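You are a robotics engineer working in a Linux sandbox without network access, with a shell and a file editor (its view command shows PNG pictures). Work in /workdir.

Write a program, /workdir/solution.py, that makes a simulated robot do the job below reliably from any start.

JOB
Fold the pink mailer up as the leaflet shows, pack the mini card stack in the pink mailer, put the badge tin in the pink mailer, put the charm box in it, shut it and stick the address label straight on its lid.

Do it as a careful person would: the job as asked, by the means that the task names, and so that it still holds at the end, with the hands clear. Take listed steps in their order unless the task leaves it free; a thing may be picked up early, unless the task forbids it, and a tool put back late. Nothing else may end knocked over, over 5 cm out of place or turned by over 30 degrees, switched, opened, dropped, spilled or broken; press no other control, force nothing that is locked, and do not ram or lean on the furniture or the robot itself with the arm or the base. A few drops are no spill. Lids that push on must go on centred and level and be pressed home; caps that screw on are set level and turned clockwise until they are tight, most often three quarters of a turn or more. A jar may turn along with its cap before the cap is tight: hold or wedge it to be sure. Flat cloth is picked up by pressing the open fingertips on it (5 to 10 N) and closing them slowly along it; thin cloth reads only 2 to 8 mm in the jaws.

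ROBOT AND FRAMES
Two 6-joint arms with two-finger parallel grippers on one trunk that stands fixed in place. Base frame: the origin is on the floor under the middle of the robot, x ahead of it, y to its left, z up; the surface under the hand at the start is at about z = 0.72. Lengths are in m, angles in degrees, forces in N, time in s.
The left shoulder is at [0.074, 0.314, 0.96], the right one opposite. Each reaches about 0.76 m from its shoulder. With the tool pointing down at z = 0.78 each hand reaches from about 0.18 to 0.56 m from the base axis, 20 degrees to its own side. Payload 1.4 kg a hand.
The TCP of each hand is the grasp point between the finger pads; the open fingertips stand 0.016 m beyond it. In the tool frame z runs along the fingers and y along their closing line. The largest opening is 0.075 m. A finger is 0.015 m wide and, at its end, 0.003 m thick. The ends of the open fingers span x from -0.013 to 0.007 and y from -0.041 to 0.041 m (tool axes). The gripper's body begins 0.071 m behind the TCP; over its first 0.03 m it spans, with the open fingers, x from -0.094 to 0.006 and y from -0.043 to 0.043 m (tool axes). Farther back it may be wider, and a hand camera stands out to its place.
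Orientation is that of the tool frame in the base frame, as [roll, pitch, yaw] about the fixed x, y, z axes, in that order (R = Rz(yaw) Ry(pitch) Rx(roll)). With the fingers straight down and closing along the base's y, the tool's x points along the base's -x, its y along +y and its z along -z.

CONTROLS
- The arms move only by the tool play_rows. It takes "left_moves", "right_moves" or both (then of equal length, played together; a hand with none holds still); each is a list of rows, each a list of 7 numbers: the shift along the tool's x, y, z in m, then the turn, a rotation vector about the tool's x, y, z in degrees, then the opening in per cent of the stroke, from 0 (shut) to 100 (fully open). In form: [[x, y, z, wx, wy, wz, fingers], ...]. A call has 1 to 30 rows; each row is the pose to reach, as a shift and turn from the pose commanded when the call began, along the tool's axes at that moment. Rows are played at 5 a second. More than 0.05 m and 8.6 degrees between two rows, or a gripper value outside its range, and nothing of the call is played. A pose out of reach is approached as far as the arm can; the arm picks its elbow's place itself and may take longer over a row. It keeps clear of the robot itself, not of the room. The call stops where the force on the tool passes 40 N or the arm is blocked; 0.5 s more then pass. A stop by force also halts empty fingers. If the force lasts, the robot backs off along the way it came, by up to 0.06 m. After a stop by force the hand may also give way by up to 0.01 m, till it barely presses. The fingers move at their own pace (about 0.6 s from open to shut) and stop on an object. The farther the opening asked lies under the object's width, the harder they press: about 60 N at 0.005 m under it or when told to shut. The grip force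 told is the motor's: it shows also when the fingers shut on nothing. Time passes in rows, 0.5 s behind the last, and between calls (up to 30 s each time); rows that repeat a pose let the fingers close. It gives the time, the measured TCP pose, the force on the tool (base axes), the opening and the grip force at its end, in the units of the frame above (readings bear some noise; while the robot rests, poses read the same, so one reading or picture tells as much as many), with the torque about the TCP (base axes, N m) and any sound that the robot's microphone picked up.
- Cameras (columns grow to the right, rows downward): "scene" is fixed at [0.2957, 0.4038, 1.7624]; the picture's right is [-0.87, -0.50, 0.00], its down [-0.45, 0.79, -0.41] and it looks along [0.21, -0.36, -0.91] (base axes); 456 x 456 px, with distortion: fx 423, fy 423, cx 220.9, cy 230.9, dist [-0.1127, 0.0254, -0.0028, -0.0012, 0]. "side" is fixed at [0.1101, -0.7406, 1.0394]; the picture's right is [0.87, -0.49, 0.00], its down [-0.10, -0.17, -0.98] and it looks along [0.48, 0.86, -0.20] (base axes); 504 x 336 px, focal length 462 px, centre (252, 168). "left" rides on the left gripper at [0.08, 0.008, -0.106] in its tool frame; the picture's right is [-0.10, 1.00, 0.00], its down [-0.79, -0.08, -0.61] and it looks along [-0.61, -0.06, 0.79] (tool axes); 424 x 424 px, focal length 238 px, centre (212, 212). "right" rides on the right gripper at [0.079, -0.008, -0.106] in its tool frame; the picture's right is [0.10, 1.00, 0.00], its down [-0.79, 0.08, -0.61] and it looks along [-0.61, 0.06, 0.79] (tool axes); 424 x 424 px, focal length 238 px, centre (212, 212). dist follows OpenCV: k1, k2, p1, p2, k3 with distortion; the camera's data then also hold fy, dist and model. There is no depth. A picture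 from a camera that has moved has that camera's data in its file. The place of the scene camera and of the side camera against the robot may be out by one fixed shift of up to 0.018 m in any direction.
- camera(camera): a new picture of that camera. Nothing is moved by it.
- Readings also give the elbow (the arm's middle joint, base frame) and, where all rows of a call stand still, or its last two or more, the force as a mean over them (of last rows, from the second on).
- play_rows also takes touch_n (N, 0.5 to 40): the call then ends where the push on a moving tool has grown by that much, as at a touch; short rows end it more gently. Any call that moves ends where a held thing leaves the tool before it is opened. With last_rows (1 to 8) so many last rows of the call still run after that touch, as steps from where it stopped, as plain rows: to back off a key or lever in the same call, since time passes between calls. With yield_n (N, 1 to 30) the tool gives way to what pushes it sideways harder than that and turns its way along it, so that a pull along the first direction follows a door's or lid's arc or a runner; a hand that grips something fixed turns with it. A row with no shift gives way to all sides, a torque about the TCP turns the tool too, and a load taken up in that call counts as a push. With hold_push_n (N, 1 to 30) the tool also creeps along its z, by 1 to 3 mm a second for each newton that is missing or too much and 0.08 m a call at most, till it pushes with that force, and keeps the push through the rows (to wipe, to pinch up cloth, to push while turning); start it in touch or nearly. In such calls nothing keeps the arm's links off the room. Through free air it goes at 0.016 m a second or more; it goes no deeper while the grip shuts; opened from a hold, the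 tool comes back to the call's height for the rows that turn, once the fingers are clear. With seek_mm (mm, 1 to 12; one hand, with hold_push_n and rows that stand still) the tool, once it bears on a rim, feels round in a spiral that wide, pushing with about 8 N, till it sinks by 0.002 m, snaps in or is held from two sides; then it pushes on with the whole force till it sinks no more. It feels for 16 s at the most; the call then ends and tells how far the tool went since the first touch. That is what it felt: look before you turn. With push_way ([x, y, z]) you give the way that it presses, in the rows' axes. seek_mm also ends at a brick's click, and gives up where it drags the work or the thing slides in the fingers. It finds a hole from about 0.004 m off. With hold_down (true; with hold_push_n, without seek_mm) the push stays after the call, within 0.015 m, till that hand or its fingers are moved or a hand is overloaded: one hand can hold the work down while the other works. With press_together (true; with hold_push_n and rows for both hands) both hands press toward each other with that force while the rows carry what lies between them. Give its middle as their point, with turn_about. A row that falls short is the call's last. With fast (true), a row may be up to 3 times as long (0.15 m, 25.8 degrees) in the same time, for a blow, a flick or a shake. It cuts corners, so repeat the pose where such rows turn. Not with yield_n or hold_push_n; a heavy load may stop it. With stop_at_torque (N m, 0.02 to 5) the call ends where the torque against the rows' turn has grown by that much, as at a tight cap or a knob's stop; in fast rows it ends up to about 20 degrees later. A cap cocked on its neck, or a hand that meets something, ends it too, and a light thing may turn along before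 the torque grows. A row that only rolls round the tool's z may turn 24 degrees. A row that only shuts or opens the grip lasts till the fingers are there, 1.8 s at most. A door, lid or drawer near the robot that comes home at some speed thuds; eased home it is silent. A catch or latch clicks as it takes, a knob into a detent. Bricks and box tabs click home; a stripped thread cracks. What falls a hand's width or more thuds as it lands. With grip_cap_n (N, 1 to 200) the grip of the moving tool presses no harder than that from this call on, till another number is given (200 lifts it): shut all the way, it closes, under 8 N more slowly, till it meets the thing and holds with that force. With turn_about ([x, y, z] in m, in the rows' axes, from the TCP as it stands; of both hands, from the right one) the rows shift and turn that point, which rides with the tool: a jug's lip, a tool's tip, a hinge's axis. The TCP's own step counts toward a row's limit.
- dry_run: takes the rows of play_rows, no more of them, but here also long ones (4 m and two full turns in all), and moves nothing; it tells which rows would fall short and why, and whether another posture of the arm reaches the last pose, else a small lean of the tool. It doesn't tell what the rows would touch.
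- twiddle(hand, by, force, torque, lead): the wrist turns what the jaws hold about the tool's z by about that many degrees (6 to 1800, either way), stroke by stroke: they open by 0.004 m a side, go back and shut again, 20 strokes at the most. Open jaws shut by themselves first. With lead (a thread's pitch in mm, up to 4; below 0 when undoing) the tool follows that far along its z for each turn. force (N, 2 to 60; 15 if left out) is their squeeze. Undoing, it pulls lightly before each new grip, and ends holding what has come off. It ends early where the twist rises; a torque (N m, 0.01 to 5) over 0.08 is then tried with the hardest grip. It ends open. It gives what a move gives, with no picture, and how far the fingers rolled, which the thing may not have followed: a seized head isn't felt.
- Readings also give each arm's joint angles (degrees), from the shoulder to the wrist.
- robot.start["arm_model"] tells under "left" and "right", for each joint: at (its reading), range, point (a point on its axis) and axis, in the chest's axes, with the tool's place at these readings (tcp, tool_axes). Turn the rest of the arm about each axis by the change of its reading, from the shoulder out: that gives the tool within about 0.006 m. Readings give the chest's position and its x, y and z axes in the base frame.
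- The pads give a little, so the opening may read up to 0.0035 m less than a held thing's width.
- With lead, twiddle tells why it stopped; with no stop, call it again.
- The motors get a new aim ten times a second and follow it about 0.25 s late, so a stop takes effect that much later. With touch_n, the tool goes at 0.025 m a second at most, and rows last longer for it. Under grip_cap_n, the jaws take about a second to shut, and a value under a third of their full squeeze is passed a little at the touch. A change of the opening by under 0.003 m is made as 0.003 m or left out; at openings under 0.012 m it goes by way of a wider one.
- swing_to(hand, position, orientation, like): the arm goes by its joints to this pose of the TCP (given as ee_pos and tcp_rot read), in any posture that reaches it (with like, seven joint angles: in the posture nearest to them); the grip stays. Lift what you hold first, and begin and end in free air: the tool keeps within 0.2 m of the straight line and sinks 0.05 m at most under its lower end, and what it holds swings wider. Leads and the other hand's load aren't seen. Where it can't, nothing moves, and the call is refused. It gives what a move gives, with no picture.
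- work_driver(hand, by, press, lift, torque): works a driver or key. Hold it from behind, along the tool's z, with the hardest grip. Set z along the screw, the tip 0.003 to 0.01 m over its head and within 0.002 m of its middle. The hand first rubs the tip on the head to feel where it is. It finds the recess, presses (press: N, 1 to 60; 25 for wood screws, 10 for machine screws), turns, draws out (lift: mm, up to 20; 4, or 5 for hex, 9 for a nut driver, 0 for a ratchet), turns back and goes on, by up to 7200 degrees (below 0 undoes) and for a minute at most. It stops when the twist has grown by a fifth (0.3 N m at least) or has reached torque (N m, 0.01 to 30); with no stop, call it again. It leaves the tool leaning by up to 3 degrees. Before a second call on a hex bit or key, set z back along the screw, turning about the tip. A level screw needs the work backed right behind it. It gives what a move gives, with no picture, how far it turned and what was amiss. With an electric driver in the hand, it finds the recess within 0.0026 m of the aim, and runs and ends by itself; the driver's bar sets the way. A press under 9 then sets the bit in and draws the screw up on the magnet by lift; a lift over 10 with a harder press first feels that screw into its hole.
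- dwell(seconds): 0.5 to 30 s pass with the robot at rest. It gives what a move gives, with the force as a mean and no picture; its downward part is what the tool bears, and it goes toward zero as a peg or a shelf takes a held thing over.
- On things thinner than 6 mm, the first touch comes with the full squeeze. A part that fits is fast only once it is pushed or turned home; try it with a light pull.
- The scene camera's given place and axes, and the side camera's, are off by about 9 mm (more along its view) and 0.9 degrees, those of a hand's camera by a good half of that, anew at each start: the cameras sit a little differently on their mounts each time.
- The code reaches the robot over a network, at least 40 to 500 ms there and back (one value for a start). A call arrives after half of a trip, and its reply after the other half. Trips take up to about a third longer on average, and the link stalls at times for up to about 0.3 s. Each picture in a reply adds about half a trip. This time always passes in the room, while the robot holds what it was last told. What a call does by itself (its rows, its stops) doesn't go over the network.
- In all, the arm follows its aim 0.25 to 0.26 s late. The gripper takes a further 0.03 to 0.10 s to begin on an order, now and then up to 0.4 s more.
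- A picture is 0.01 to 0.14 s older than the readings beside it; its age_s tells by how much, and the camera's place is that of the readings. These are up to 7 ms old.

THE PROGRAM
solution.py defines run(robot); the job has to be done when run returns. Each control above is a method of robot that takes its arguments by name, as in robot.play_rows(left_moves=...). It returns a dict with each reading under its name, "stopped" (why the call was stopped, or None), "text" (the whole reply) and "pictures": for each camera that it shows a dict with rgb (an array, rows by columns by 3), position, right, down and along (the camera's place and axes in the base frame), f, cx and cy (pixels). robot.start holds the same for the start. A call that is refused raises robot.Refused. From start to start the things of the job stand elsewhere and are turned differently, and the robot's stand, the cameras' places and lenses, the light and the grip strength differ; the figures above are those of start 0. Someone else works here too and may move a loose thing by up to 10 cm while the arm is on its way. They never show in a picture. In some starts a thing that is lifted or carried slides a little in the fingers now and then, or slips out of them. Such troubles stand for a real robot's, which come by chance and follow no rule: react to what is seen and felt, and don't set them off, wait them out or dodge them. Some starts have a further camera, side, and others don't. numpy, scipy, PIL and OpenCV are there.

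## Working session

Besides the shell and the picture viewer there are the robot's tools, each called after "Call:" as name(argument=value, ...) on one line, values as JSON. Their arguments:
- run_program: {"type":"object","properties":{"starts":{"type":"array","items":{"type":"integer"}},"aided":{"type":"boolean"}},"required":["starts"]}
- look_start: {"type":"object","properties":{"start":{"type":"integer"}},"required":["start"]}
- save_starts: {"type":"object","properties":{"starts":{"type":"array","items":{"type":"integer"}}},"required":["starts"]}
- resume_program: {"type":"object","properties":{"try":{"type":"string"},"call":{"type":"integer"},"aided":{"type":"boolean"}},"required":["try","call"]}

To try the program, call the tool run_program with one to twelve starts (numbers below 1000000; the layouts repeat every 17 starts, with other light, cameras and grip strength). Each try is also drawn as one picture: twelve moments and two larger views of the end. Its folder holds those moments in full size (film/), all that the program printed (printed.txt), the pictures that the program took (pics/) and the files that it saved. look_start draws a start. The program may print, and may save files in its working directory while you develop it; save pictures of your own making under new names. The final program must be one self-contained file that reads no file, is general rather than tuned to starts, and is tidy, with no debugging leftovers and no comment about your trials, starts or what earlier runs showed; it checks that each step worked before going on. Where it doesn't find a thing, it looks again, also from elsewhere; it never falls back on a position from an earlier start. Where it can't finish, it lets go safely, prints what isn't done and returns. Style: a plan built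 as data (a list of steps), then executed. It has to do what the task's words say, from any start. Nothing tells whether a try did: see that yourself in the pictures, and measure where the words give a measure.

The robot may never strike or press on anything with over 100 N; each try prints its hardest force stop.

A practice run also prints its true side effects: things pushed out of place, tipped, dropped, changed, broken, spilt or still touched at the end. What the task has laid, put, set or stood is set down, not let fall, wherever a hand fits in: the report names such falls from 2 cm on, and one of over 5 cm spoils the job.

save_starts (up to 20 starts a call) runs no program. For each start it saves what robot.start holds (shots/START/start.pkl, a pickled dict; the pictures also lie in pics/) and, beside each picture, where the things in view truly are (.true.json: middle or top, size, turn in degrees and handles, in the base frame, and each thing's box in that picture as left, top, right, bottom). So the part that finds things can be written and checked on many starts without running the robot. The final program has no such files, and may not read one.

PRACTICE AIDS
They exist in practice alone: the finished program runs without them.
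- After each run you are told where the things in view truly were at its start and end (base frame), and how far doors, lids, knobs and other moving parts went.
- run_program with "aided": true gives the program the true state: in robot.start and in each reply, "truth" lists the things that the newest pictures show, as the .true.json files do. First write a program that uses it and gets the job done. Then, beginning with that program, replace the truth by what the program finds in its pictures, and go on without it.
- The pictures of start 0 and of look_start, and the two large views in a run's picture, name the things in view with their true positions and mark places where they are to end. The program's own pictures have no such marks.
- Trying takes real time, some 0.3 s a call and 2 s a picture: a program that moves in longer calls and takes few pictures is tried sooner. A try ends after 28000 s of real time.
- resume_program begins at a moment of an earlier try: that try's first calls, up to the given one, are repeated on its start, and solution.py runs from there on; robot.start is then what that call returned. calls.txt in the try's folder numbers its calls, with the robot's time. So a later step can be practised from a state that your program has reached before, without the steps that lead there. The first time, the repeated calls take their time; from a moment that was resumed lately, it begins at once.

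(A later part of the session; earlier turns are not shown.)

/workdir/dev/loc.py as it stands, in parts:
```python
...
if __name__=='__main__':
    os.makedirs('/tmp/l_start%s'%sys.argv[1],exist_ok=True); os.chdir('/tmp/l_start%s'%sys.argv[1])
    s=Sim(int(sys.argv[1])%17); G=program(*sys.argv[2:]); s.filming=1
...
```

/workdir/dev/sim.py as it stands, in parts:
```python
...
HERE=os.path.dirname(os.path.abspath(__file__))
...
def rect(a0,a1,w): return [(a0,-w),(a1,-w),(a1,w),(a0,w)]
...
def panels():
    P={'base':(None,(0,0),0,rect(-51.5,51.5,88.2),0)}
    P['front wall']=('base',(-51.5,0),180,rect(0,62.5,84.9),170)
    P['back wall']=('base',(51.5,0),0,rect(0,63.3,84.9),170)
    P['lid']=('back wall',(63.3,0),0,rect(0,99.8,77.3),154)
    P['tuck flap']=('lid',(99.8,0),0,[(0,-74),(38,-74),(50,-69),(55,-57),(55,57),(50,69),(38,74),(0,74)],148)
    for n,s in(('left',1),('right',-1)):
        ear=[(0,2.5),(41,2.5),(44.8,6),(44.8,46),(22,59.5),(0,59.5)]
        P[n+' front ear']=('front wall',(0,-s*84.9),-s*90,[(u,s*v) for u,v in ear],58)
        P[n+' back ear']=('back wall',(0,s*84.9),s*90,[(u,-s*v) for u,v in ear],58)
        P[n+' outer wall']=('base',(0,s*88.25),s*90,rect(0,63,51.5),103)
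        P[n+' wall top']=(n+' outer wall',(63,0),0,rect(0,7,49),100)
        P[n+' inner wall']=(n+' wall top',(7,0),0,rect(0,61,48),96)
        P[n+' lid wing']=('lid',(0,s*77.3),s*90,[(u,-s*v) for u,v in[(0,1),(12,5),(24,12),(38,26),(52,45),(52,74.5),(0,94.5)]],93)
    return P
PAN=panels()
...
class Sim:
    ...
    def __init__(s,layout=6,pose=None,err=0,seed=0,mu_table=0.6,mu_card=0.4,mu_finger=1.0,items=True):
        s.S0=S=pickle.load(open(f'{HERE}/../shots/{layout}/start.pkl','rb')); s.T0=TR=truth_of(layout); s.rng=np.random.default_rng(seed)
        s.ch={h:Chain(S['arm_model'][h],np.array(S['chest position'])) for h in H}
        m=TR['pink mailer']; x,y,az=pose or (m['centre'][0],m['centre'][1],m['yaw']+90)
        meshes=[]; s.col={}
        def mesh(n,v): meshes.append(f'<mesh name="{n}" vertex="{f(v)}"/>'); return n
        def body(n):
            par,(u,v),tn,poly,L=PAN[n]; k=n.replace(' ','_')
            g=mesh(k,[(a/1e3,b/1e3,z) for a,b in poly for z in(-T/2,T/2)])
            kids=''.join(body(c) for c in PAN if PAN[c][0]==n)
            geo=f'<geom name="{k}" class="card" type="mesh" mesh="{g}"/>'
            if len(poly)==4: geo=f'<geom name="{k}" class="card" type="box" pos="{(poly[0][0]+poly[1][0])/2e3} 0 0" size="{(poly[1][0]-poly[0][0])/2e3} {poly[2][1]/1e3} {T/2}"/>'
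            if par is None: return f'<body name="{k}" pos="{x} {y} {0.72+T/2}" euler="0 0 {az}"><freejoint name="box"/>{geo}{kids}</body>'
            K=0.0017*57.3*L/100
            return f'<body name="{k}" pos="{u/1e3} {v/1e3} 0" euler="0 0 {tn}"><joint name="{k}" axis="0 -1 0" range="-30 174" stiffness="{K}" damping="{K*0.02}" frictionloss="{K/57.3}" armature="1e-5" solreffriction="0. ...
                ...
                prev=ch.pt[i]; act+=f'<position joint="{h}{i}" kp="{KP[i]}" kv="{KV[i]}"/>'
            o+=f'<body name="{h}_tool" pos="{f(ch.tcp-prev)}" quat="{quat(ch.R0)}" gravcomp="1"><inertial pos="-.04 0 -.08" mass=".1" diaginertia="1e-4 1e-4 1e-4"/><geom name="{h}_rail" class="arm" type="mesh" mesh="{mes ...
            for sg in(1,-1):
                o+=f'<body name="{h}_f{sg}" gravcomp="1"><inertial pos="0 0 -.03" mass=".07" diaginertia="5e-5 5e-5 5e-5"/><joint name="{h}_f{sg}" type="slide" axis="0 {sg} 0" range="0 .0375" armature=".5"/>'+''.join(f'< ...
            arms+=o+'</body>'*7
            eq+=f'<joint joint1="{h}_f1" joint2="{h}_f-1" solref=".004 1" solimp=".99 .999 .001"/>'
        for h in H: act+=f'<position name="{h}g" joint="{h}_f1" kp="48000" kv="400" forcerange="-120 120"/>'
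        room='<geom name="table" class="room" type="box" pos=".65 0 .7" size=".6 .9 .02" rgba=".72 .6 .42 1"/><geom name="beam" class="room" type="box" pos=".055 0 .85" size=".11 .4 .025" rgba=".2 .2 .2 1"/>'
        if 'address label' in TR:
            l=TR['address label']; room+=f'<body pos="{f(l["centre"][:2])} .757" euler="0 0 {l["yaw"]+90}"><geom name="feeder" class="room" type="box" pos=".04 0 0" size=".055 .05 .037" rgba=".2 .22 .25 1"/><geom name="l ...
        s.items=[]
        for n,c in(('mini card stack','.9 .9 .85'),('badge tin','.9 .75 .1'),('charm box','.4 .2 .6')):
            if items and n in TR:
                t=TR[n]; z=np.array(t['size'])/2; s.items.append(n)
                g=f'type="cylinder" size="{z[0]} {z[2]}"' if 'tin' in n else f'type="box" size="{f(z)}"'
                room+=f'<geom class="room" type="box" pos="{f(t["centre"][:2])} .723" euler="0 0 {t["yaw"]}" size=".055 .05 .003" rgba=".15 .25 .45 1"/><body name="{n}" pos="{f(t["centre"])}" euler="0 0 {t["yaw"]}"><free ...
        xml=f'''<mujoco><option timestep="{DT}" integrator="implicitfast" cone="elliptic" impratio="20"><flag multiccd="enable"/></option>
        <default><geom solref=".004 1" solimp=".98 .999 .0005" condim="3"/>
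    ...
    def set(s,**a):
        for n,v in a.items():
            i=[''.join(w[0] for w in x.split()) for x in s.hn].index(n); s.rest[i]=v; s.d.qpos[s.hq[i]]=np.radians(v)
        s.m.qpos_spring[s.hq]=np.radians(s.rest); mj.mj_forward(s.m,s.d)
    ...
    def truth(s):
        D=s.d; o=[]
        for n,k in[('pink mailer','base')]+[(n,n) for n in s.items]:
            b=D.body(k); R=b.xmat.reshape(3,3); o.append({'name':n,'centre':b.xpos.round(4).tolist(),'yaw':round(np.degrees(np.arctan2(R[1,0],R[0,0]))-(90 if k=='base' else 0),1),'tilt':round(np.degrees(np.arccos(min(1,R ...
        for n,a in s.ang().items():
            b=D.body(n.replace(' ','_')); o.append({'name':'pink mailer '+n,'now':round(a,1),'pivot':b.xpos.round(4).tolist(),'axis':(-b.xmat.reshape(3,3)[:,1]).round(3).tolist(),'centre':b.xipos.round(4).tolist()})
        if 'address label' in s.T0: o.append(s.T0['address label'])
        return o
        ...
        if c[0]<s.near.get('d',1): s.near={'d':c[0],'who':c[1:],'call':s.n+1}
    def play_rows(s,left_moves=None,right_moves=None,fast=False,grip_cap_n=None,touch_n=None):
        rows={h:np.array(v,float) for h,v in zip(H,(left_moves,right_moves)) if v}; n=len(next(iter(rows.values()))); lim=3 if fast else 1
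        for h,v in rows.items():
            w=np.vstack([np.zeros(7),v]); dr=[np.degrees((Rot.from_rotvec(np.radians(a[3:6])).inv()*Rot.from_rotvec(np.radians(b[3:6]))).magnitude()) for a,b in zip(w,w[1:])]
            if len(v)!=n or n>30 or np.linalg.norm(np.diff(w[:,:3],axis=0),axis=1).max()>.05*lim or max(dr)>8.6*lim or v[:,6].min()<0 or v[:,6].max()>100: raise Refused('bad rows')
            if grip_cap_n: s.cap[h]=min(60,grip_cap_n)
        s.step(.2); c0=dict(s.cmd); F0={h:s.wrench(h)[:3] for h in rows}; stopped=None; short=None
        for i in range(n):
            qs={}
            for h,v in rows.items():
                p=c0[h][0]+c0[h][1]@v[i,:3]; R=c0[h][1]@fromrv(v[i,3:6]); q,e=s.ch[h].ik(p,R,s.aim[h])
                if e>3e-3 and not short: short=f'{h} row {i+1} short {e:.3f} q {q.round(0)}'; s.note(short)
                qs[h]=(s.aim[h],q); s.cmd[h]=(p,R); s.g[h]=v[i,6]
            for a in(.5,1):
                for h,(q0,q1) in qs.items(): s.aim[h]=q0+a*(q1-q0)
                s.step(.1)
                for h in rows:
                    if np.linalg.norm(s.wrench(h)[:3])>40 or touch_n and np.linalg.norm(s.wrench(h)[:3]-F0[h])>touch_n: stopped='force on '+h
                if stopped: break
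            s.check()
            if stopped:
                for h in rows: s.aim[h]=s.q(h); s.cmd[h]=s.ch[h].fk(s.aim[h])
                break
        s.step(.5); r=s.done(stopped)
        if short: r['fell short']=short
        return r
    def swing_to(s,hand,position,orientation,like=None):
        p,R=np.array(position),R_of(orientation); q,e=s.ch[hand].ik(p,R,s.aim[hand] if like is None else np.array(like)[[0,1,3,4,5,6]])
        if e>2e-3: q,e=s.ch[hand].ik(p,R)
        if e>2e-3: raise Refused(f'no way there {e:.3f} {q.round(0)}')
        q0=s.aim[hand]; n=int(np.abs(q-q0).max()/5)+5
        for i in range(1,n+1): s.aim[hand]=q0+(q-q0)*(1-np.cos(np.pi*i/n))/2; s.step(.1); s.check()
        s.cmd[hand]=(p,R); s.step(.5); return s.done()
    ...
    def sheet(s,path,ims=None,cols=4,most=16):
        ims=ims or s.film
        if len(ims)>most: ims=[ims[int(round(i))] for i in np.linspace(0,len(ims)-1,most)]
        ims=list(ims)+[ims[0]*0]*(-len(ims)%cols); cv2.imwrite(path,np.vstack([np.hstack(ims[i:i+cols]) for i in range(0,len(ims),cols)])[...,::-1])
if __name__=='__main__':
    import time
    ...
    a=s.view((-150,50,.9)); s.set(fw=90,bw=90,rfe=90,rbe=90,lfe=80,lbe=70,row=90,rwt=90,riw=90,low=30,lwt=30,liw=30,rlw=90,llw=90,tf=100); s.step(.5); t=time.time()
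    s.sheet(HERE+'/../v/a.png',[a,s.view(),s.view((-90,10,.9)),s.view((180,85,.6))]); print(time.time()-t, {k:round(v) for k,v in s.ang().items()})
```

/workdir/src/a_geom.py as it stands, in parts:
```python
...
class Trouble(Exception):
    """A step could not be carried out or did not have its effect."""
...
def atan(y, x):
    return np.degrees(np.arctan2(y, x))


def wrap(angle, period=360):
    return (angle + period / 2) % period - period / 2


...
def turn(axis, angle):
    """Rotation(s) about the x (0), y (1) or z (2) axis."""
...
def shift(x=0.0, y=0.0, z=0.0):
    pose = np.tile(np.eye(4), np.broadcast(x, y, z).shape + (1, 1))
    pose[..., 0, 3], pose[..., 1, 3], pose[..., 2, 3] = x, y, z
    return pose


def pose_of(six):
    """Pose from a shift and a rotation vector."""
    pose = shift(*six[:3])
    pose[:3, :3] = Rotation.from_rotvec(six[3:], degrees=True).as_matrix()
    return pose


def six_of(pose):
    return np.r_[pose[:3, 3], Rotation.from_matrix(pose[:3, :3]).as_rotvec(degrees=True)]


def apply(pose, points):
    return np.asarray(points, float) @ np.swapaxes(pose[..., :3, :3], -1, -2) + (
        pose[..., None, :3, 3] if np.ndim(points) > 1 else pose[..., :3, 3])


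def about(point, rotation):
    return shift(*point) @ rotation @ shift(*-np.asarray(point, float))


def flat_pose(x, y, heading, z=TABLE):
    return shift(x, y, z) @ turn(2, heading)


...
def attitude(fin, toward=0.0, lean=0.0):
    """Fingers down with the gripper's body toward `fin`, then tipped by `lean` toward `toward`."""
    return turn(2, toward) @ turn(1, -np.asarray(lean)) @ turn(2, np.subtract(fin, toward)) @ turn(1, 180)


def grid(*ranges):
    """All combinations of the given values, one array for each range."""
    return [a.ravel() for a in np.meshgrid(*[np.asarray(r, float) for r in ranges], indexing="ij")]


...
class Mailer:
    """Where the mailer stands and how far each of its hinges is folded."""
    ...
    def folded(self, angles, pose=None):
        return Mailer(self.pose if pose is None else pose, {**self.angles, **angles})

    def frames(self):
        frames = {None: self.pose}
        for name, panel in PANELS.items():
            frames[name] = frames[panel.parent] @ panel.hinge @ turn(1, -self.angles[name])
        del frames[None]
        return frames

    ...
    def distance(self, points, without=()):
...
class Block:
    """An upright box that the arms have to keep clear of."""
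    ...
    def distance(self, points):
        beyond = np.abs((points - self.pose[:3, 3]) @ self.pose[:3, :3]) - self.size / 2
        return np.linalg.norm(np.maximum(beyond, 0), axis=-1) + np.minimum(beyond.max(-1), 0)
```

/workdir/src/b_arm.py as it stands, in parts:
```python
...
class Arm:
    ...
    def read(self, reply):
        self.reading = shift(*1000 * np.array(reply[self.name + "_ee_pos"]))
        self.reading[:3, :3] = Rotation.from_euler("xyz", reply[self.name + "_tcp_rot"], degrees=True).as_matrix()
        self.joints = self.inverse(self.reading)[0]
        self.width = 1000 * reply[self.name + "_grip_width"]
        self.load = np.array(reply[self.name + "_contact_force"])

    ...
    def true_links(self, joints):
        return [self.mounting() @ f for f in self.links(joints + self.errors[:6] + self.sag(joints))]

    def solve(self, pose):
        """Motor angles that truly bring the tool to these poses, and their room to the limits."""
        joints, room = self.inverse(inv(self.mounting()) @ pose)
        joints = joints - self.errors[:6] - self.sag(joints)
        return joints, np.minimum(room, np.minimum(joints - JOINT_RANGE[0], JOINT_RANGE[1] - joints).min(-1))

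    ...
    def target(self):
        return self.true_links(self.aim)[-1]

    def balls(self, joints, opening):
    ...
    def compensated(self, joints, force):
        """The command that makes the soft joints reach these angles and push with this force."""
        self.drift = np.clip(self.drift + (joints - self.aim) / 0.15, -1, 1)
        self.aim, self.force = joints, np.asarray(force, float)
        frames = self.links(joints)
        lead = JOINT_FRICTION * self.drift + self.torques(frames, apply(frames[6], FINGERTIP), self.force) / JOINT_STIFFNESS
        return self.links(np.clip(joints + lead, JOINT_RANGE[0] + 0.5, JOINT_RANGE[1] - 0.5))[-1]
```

```bash
cd /workdir; cat > src/c_cell.py <<'E'
# ---------------------------------------------------------------- moving

Stage = namedtuple("Stage", "poses opening mailer touches", defaults=((),))
PARK = {s: shift(320, s * 400, 950) @ attitude(0) for s in SIDE}


def placed(attitudes, point, tool_point=FINGERTIP):
    """Tool poses with these attitudes that put a point of the tool at a point of the room."""
    poses = np.array(attitudes)
    poses[..., :3, 3] = point - poses[..., :3, :3] @ tool_point
    return poses


class Cell:
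    """The robot and what is known of the things round it."""

    def __init__(self, robot):
        self.robot = robot
        self.arms = {side: Arm(side, robot.start) for side in SIDE}
        self.mailer = None
        self.blocks = {}
        self.sounds = []

    def call(self, control, **arguments):
        reply = getattr(self.robot, control)(**arguments)
        if "time_s" in reply:
            for arm in self.arms.values():
                arm.read(reply)
        self.sounds += [reply["sound"]] if reply.get("sound") else []
        return reply

    def wait(self, seconds):
        self.call("dwell", seconds=seconds)

    def anchor(self, side):
        """Make the commanded pose the one where the hand is, after a call that did not run to its end."""
        arm = self.arms[side]
        arm.command, arm.aim, arm.force, arm.drift = arm.reading, arm.joints, np.zeros(3), np.zeros(6)
        try:
            self.call("swing_to", hand=arm.name, position=(arm.command[:3, 3] / 1000).tolist(),
                      orientation=Rotation.from_matrix(arm.command[:3, :3]).as_euler("xyz", degrees=True).tolist())
        except self.robot.Refused:
            pass

    def play(self, tracks, **options):
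        """Play, for one hand or both, lists of (joint angles, opening, force)."""
        count = max(map(len, tracks.values()))
        limit = vec(49, 8.4) * (3 if options.get("fast") else 1)
        last = {side: self.arms[side].command for side in tracks}
        rows = []
        for i in range(count):
            steps, grips = {}, {}
            for side, track in tracks.items():
                joints, grips[side], force = track[min(i, len(track) - 1)]
                steps[side] = six_of(inv(last[side]) @ self.arms[side].compensated(joints, force))
            parts = int(max(np.linalg.norm(s.reshape(2, 3), axis=1) @ np.diag(1 / limit) @ e for s in steps.values() for e in np.eye(2))) + 1
            rows += [{side: (last[side] @ pose_of(steps[side] * (k + 1) / parts), grips[side]) for side in tracks} for k in range(parts)]
            last = {side: pose for side, (pose, _) in rows[-1].items()}
        for chunk in (rows[i:i + 30] for i in range(0, len(rows), 30)):
            moves = {}
            for side in tracks:
                arm = self.arms[side]
                moves[arm.name + "_moves"] = [[*(six_of(inv(arm.command) @ row[side][0]) / (1000, 1000, 1000, 1, 1, 1)).tolist(),
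                                               float(row[side][1] * 100 / OPEN)] for row in chunk]
            reply = self.call("play_rows", **moves, **options)
            for side, (pose, grip) in chunk[-1].items():
                self.arms[side].command, self.arms[side].grip = pose, grip
            if reply["stopped"] or any("short" in key for key in reply):
                for side in tracks:
                    self.anchor(side)
                raise Trouble(f"a move ended early ({reply['stopped'] or 'out of reach'})")

    def track(self, side, ways, pace):
        """Rows along straight lines through the ways, `pace` millimetres apart at most."""
        arm = self.arms[side]
        pose, grip, force, rows = arm.target, arm.grip, arm.force, []
        for way in ways:
            goal = pose if way.pose is None else way.pose
            step = six_of(shift(*-FINGERTIP) @ inv(pose) @ goal @ shift(*FINGERTIP))
            push = np.subtract(way.force, force)
            count = int(max(np.linalg.norm(step[:3]) / pace, np.linalg.norm(step[3:]) / min(7, pace), np.linalg.norm(push) / 5) + 0.999) or 1
            new_grip = grip if way.grip is None else way.grip
            for share in np.arange(1, count + 1) / count:
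                joints, room = arm.solve(pose @ about(FINGERTIP, pose_of(step * share)))
                if room < -3:
                    raise Trouble(f"the {arm.name} hand cannot reach along its way")
                rows.append((joints, grip + (new_grip - grip) * share, force + push * share))
            pose, grip, force = goal, new_grip, force + push
        return rows

    def move(self, side, *ways, pace=10, rest=0, **options):
        rows = self.track(side, ways, pace)
        self.play({side: rows + rows[-1:] * rest}, **options)

    def margins(self, side, joints, opening, mailer, touches=()):
        """By how much the arm keeps the distances that it should, for each of several postures."""
        arm, other = self.arms[side], self.arms[-side]
        centres, radii = arm.balls(joints, opening)
        ends = np.arange(len(radii)) < FINGER_BALLS
        theirs, their_radii = other.balls(other.aim, other.grip)
        apart = (centres ** 2).sum(-1)[..., None] + (theirs ** 2).sum(-1) - 2 * centres @ theirs.T
        gaps = {"table": np.where(ends, np.inf, centres[..., 2] - TABLE - 3),
                "beam": BEAM.distance(centres) - 22,
                "other arm": (np.sqrt(np.abs(apart)) - their_radii).min(-1) - 18}
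        gaps.update({name: block.distance(centres) - 8 for name, block in self.blocks.items() if name not in touches})
        if mailer is not None:
            gaps["mailer"] = np.concatenate([mailer.distance(centres[..., ends, :], touches) + (6 if touches else 0),
                                             mailer.distance(centres[..., ~ends, :])], -1)
        return {name: (gap - radii).min(-1) for name, gap in gaps.items()}

    def margin(self, *arguments):
        return np.min(list(self.margins(*arguments).values()), axis=0)

    def choose(self, side, stages, cost=0.0, enough=12.0, least=-6.0):
        """Index of the variant of a move, given stage by stage, that is in reach and keeps clearest of everything."""
        solved = [self.arms[side].solve(stage.poses) for stage in stages]
        room = np.min([r for _, r in solved], axis=0)
        room[np.abs(np.diff([j for j, _ in solved] * (1 if len(stages) > 1 else 2), axis=0)).max((0, 2)) > 100] = -1
        index = np.flatnonzero(room > 1)
        margin = np.full(len(index), enough)
        for stage, (joints, _) in zip(stages, solved):
            if len(index):
                margin = np.minimum(margin, self.margin(side, joints[index], *stage[1:]))
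                index, margin = index[margin > least], margin[margin > least]
        if not len(index):
            raise Trouble(f"no clear way for the {SIDE[side]} hand")
        return index[np.argmax(margin + 0.5 * np.minimum(room[index], 8) - np.broadcast_to(cost, room.shape)[index])]

    def route(self, side, goal, opening):
        """Corners of a path, straight in the joints, that keeps clear of everything."""
        arm = self.arms[side]
        start = arm.aim

        def margins(joints):
            return np.minimum(self.margin(side, joints, opening, self.mailer), arm.true_links(joints)[-1][..., 2, 3] - TABLE - 18)

        def clear(a, b):
            count = int(np.abs(b - a).max() / 2.5) + 2
            path = np.linspace(a, b, count)
            need = np.min([np.full(count, 10.0)] + [m - 2 + 0.5 * np.abs(path - end).max(1) for end, m in ends], axis=0)
            return (margins(path) >= need).all() and (np.abs(path[:, 4] - 90) < 78).all()

        ends = list(zip((start, goal), margins(np.array([start, goal]))))
        if clear(start, goal):
            return [start, goal]
        random = np.random.default_rng(0)
        anchors = np.array([start, goal, (start + goal) / 2, arm.solve(PARK[side])[0]])
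        vias = anchors[random.integers(0, 4, 500)] + random.normal(size=(500, 6)) * random.uniform(6, 28, (500, 1))
        vias = np.clip(np.vstack([anchors[3], vias]), JOINT_RANGE[0] + 5, JOINT_RANGE[1] - 5)
        vias = vias[margins(vias) > 15]
        vias = vias[np.argsort(np.linalg.norm(vias - start, axis=1) + np.linalg.norm(vias - goal, axis=1))]
        outward, inward = [], []
        for via in vias[:150]:
            leaves, arrives = clear(start, via), clear(via, goal)
            if leaves and arrives:
                return [start, via, goal]
            link = next((other for other in (inward if leaves else outward if arrives else [])[:6] if clear(via, other)), None)
            if link is not None:
                return [start, via, link, goal] if leaves else [start, link, via, goal]
            (outward if leaves else inward if arrives else []).append(via)
        raise Trouble(f"no free path for the {arm.name} hand")

    def travel(self, side, pose, grip=None, pace=12):
        """Go through free air to a pose."""
        arm = self.arms[side]
        grip = arm.grip if grip is None else grip
        corners = self.route(side, arm.solve(pose)[0], max(grip, arm.grip))
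        rows = []
        for a, b in zip(corners, corners[1:]):
            count = int(np.linalg.norm((b - a) * (1.5, 1.5, 1.5, 1, 1, 0.8)) / pace) + 2
            shares = np.arange(1, count + 1) / count
            rows += [(a + (b - a) * share, grip, np.zeros(3)) for share in 0.5 * shares + 0.25 * (1 - cos(180 * shares))]
        self.play({side: rows}, fast=True)

    def park(self, side):
        self.travel(side, PARK[side])
E
python3 - <<'E'
s=open('/workdir/dev/sim.py').read()
s=s.replace("[(0,-74),(38,-74),(50,-69),(55,-57),(55,57),(50,69),(38,74),(0,74)]","[(0,-72.5),(38.5,-72.5),(50.5,-67.5),(55.5,-55.5),(55.5,55.5),(50.5,67.5),(38.5,72.5),(0,72.5)]")
s=s.replace("[(0,2.5),(41,2.5),(44.8,6),(44.8,46),(22,59.5),(0,59.5)]","[(0,3.3),(43,3.3),(47,7),(47,44.8),(21.2,59.7),(0,59.7)]")
s=s.replace("[(0,1),(12,5),(24,12),(38,26),(52,45),(52,74.5),(0,94.5)]","[(0,.8),(12,5.4),(24,11.2),(38,23.6),(53.4,43.6),(53.4,73.3),(0,92.5)]")
s=s.replace("rect(0,63,51.5),103","rect(0,63,53),103").replace("rect(0,61,48),96","[(0,-49),(60.4,-46),(60.4,46),(0,49)],96").replace("if len(poly)==4: geo","if len(poly)==4 and 'inner' not in n: geo")
s=s.replace('size=".055 .05 .037"','size=".06 .059 .037"').replace('pos=".04 0 0"','pos=".044 0 0"')
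open('/workdir/dev/sim.py','w').write(s)
E
cat > src/x_dev.py <<'E'
# ---- development only
import os, pickle, sys
np.set_printoptions(precision=1, suppress=True, linewidth=200)
OUT=open('out.txt','w')
def say(*a): print(*a,file=OUT); OUT.flush()
START=int(os.getcwd().split('start')[-1]) if 'start' in os.getcwd() else 0
CAL={6:{LEFT:[.2,.3,.3,2.9,-.1,1.8,17.6,2.9,-5,-.3,-.9,-.1],RIGHT:[-.9,.2,0,.9,-2,-2.8,3.9,2.9,-3.4,.1,-.8,-.2]}}
short=lambda n:''.join(w[0] for w in n.split())
LONG={short(n):n for n in PANELS}
def ang(**a): return {LONG[k]:v for k,v in a.items()}
class Dev(Cell):
    n=0; t=0
    def __init__(s,robot):
        s.mock=hasattr(robot,'snap'); s.truth={}; s.shots=[]
        if s.mock: globals().update(JOINT_SAG=np.zeros(6),JOINT_PLAY=np.zeros(6))
        Cell.__init__(s,robot); s.note(robot.start)
        if not s.mock and START%17 in CAL:
            for k in SIDE: s.arms[k].errors[:12]=CAL[START%17][k]
    def note(s,r):
        s.fresh=set()
        for t in r.get('truth') or []: n=t['name'].replace('pink mailer ',''); s.truth[n]=t; s.fresh.add(n)
        s.t=r.get('time_s',s.t)
    def call(s,c,**k):
        r=Cell.call(s,c,**k); s.n+=1; s.note(r)
        if r.get('sound'): say('   SOUND #%d'%s.n,r['sound'])
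        if r.get('stopped') or any('short' in k for k in r): say('   STOP #%d'%s.n,r.get('stopped'),[r[k] for k in r if 'short' in k])
        return r
    def true_mailer(s):
        m=s.truth['pink mailer']; return Mailer(flat_pose(1000*m['centre'][0],1000*m['centre'][1],m['yaw']+90),{n:t['now'] for n,t in s.truth.items() if n in PANELS})
    def cheat(s,*cams):
        for c in cams: s.call('camera',camera=c)
        s.mailer=s.true_mailer()
        l=s.truth.get('address label')
        if l and 'feeder' not in s.blocks: s.blocks['feeder']=Block(flat_pose(1000*l['centre'][0],1000*l['centre'][1],l['yaw']+90)@shift(32,0,38),(144,118,76))
    def show(s,tag,side=None,cam=None,pt=FINGERTIP):
        if cam: s.call('camera',camera=cam)
        m=s.truth['pink mailer']; o=f'#{s.n} t{s.t:.0f} {tag}'
        if side:
            a=s.arms[side]; B=inv(s.mailer.pose); o+=f' tip{apply(B@a.pose,pt)} err{apply(B@a.pose,pt)-apply(B@a.target,pt)} F{B[:3,:3]@a.load} w{a.width:.1f}'
        say(o,'|',np.array(m['centre'])*1000,round(m['yaw']+90,1),m['tilt'],' '.join(f"{short(n)}{'' if n in s.fresh else '~'}={t['now']:.{0 if abs(t['now'])>9 else 1}f}" for n,t in s.truth.items() if 'now' in t and abs(t['now'])>.45))
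    def choose(s,side,stages,cost=0.,**k):
        try: i=Cell.choose(s,side,stages,cost,**k)
        except Trouble:
            sol=[s.arms[side].solve(st.poses) for st in stages]; room=np.min([r for _,r in sol],0); say('   NO WAY: reachable',(room>1).sum(),'of',len(room),'per stage',[(r>1).sum() for _,r in sol],'best room',room.max().round(1))
            if (room>1).any(): i=Cell.choose(s,side,stages,cost,**dict(k,least=-999)); s.explain(side,stages,i)
            raise
        if VERBOSE: s.explain(side,stages,i)
        return i
    def explain(s,side,stages,i):
        w={}; rooms=[]
        for j,st in enumerate(stages):
            q,r=s.arms[side].solve(st.poses[i]); rooms.append(r)
            for n,v in s.margins(side,q,*st[1:]).items():
                if v<w.get(n,(12,))[0]: w[n]=(round(float(v)),j)
        R=(inv(s.mailer.pose)@stages[0].poses[i])[:3,:3] if s.mailer else stages[0].poses[i]; tw,ln=atan(R[1,2],R[0,2]),np.degrees(np.arccos(np.clip(-R[2,2],-1,1))); U=inv(attitude(0,tw,ln))[:3,:3]@R
        say(f'   chose {SIDE[side]}: fin {wrap(-atan(U[1,0],U[0,0])):.0f} toward {tw:.0f} lean {ln:.0f} room {min(rooms):.0f}',w)
VERBOSE=True
E
cat > dev/mk2.py <<'E'
import sys,os
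d=os.path.dirname(os.path.abspath(__file__))+'/../src/'
def source(extra): return '\n\n'.join(open(d+f).read() for f in sorted(x for x in os.listdir(d) if x[0]<'x' and x.endswith('.py'))+list(extra))
if __name__=='__main__': open(d+'../solution.py','w').write(source(sys.argv[1:]))
E
cat > dev/loc2.py <<'E'
"""python3 dev/loc2.py START file... [k=v]: run src on the mock; film -> v/a.png"""
import sys,os; sys.path.insert(0,os.path.dirname(__file__))
from sim import *
from mk2 import source
def program(start,*files):
    os.makedirs('/tmp/l_start%s'%start,exist_ok=True); os.chdir('/tmp/l_start%s'%start)
    G={'__name__':'sol'}; open('sol.py','w').write(source(files)); exec(compile(source(files),'/tmp/l_start%s/sol.py'%start,'exec'),G); G['say']=print; return G
def report(s): print('near',s.near,'hits',sorted(set((a[0]+a.split('_',1)[1],b) for a,b in s.hits if not(a.split('_')[1][0]=='f' and a[-1]=='0' and b.replace('_',' ') in list(PAN)+['table']))))
if __name__=='__main__':
    kw={a.split('=')[0]:eval(a.split('=')[1]) for a in sys.argv if '=' in a}; film=kw.pop('film',1); eye=kw.pop('eye',None); win=kw.pop('win',None); over=kw.pop('G',{})
    s=Sim(int(sys.argv[1])%17,**kw); G=program(sys.argv[1],*[a for a in sys.argv[2:] if '=' not in a]); G.update(over); s.filming=film
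    if eye: s.eye=eye
    try: G['run'](s)
    finally:
        report(s)
        if s.film: s.sheet(HERE+'/../v/a.png',s.film[int(win[0]/film):int(win[1]/film)] if win else None)
E
cat > src/y1.py <<'E'
def hold_base(c,side,x,y,states=(),force=15):
    m=c.mailer; fin,toward,lean=grid(range(-180,180,20),range(-180,180,20),range(0,51,10))
    R=m.pose@attitude(fin,toward,lean); spot=apply(m.pose,vec(x,y,CARD))
    down=placed(R,spot); up=down@shift(z=-45)
    away=apply(down,vec(-44,0,-130))[:,1]*side
    i=c.choose(side,[Stage(up,0,m)]+[Stage(down,0,s,('base',)) for s in (m,*states)],cost=0.05*lean-0.08*away)
    c.travel(side,up[i],0); c.move(side,Way(down[i]@shift(z=-10)),pace=12)
    c.move(side,Way(down[i]),Way(None,None,(0,0,-force)),pace=4)
def run(robot):
    c=Dev(robot); c.cheat(); m=c.mailer; B=m.pose; var={6:'A',23:'B',40:'C',57:'D'}[START]; say(var)
    c.park(LEFT); hold_base(c,RIGHT,0,-20); c.show('hold',RIGHT)
    E=CHAIN_END; X=-24
    def xf(y,z,lean,fi=0,fd=0): return Way(B@placed(attitude(75,90,lean),vec(X,y,z),vec(6,0,16)),0,B[:3,:3]@vec(0,-fi,-fd))
    def pf(y,z,lean,fi=0,fd=0,w=40,x=X): return Way(B@placed(attitude(0,-90,lean),vec(x,y,z),vec(1,w/2+3,16)),w,B[:3,:3]@vec(0,-fi,-fd))
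    px=vec(6,0,16); pp=vec(1,23,16)
    if var in 'AB':
        c.travel(LEFT,xf(E+16,35,6).pose,0); c.move(LEFT,xf(E+16,8,6)); c.move(LEFT,xf(E+14,0,6,0,2),pace=4); c.show('down',LEFT,pt=px)
        c.move(LEFT,xf(E+10,0,6,2,2),xf(E,0,6,4,2),pace=6); c.show('in',LEFT,pt=px)
        c.move(LEFT,xf(E,2,6,4),xf(E,8,6,4),xf(E+12,7,6),pace=5); c.show('flick',LEFT,'left',px)
    if var=='A':
        c.move(LEFT,xf(E+12,0,0,0,1),xf(E-3,0,0,3,1),pace=5); c.show('in2',LEFT,pt=px)
        c.move(LEFT,xf(E-2,12,-10,3),xf(E-8,26,-30,2),pace=6); c.show('up',LEFT,'left',px)
        c.move(LEFT,xf(E+20,26,-30),xf(E+20,50,-30)); c.show('off',LEFT,'left',px)
    if var in 'CD':
        pp=vec(1,40.5,16); k=dict(w=75)
        c.travel(LEFT,pf(E+19,35,5,**k).pose,75); c.move(LEFT,pf(E+19,8,5,**k)); c.move(LEFT,pf(E+17,0,5,0,2,**k),pace=4); c.show('down',LEFT,pt=pp)
        c.move(LEFT,pf(E+13,0,5,2,2,**k),pf(E+3,0,5,4,2,**k),pace=6); c.show('in',LEFT,pt=pp)
        c.move(LEFT,pf(E+3,2,5,4,**k),pf(E+3,8,5,4,**k),pf(E+15,7,5,**k),pace=5); c.show('flick',LEFT,'left',pp)
    if var=='D':
        c.move(LEFT,pf(E+15,0,10,0,1,**k),pf(E,0,10,3,1,**k),pace=5); c.show('in2',LEFT,pt=pp)
        c.move(LEFT,pf(E-2,8,25,3,**k),pf(E-14,8,50,1,**k),pace=6); c.show('up',LEFT,'left',pp)
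    else:
        if var in 'AB': c.move(LEFT,Way(shift(z=25)@c.arms[LEFT].target)); c.travel(LEFT,pf(E+15,25,55).pose,40)
        pp=vec(1,23,16)
        c.move(LEFT,pf(E+15,8,55)); c.move(LEFT,pf(E+13,0,55,0,1),pace=4); c.show('down2',LEFT,pt=pp)
        c.move(LEFT,pf(E-6,0,55,1,1),pace=5); c.show('in2',LEFT,'left',pp)
    c.move(LEFT,pf(E-22,3,58,w=20,x=-10),pace=5); c.show('deep',LEFT,'left')
    def grip(a,w=0): return Way(m.folded(ang(lwt=a/2,liw=a/2)).frames()['left inner wall']@shift(50)@turn(1,-90)@turn(2,-90),w)
    c.move(LEFT,grip(32),pace=4,rest=3); c.show('grip',LEFT,'left')
    g=grip(70).pose; c.move(LEFT,*[grip(a) for a in (45,58,70)]); c.show('turn',LEFT,'left')
    c.move(RIGHT,Way(None),Way(c.arms[RIGHT].target@shift(z=-45))); c.park(RIGHT)
    def rock(end,a,dz=0): return Way(B@shift(z=-dz)@about((end*HALF_DEPTH,0,0),turn(1,end*a))@inv(B)@g)
    for end,top in((BACK,50),(FRONT,35)):
        c.move(LEFT,*[rock(end,a,a/10) for a in np.linspace(0,top,6)]); c.wait(4); c.show('rock',LEFT,'scene'); c.show('',None,'side' if 'side' in robot.start['pictures'] else 'right')
        c.move(LEFT,*[rock(end,a) for a in np.linspace(top,0,6)]); c.show('back',LEFT,'scene')
    c.move(LEFT,Way(None,30),rest=2); c.move(LEFT,Way(c.arms[LEFT].target@shift(z=-50))); c.show('free',LEFT,'left'); c.show('',None,'scene')
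E
python3 dev/loc2.py 23 x_dev.py y1.py film=2 "eye=(-200,25,.7)"
```

```text
B
   chose right: fin -60 toward 100 lean 30 room 17 {}
#4 t8 hold tip[  0.2 -21.6   5.8] err[ 0.2 -1.6  2.8] F[-4.  -5.6 21.8] w-2.8 | [379.1  35.2 721.4] -8.0 0.0 
#7 t13 down tip[-26.5 232.9   0.2] err[-2.5  0.3  0.2] F[0.3 1.6 5.2] w-2.8 | [379.1  35.2 721.4] -8.0 0.0 
#8 t14 in tip[-25.5 220.7   0.1] err[-1.5  2.1  0.1] F[2.1 6.1 2.2] w-2.8 | [379.2  35.2 721.4] -8.0 0.0 
#10 t16 flick tip[-24.1 230.5   7.2] err[-0.1 -0.1  0.2] F[-4.9 -1.4  2.9] w-2.8 | [379.2  35.2 721.4] -8.0 0.0 liw=0.5
#14 t23 down2 tip[-23.7 233.   -0. ] err[ 0.3  1.4 -0. ] F[-4.6 -0.6  4.4] w40.0 | [379.2  35.3 721.4] -8.0 0.0 
#16 t25 in2 tip[-22.6 220.5   0.1] err[1.4 7.9 0.1] F[ 4.9 10.5 -1. ] w40.1 | [379.2  35.3 721.4] -8.0 0.0 
#18 t26 deep tip[-20.2 212.6  10.8] err[-10.2  22.9  -3.2] F[-11.4   7.2   5.9] w20.2 | [379.6  34.8 721.4] -8.2 0.0 liw=0.5
near {'d': 0.1, 'who': ('left_cap1', 'beam'), 'call': 1} hits []Traceback (most recent call last):
  File "/workdir/dev/loc2.py", line 13, in <module>
    try: G['run'](s)
         ~~~~~~~~^^^
  File "/tmp/l_start23/sol.py", line 599, in run
    c.move(LEFT,grip(32),pace=4,rest=3); c.show('grip',LEFT,'left')
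    ~~~~~~^^^^^^^^^^^^^^^^^^^^^^^^^^^^^
  File "/tmp/l_start23/sol.py", line 415, in move
    rows = self.track(side, ways, pace)
  File "/tmp/l_start23/sol.py", line 409, in track
    raise Trouble(f"the {arm.name} hand cannot reach along its way")
sol.Trouble: the left hand cannot reach along its way
```

```bash
cd /workdir && ls src dev runs
```

```text
dev:
arm.py
c1.py
c2.py
c3.py
c4.py
c5.py
c6.py
c7.py
c8.py
cal.pkl
cal2.pkl
e1.py
e10.py
e11.py
e12.py
e13.py
e14.py
e2.py
e3.py
e4.py
e5.py
e6.py
e7.py
e8.py
e9.py
kin.py
lib0.py
lib1.py
lib2.py
lib3.py
loc.py
loc2.py
mk.py
mk2.py
sim.py
t1.py
t2.py
t3.py
t4.py
t5.py
t6.py
t7.py
t8.py
t9.py
top.py

runs:
002_start0
003_start0
004_start0
005_start6
006_start6
007_start23
007_start40
007_start6
008_start6
009_start6
010_start6
011_start6
012_start6
013_start23
013_start6
014_start6
015_start0
015_start17
016_start0
016_start17
017_start23
017_start6
018_start0
018_start17
018_start34
018_start51
019_start0
019_start17
020_start23
021_start23
021_start40
021_start6
022_start23
022_start40
022_start57
022_start6
023_start23
023_start40
023_start6

src:
a_geom.py
b_arm.py
c_cell.py
x_dev.py
y1.py
```

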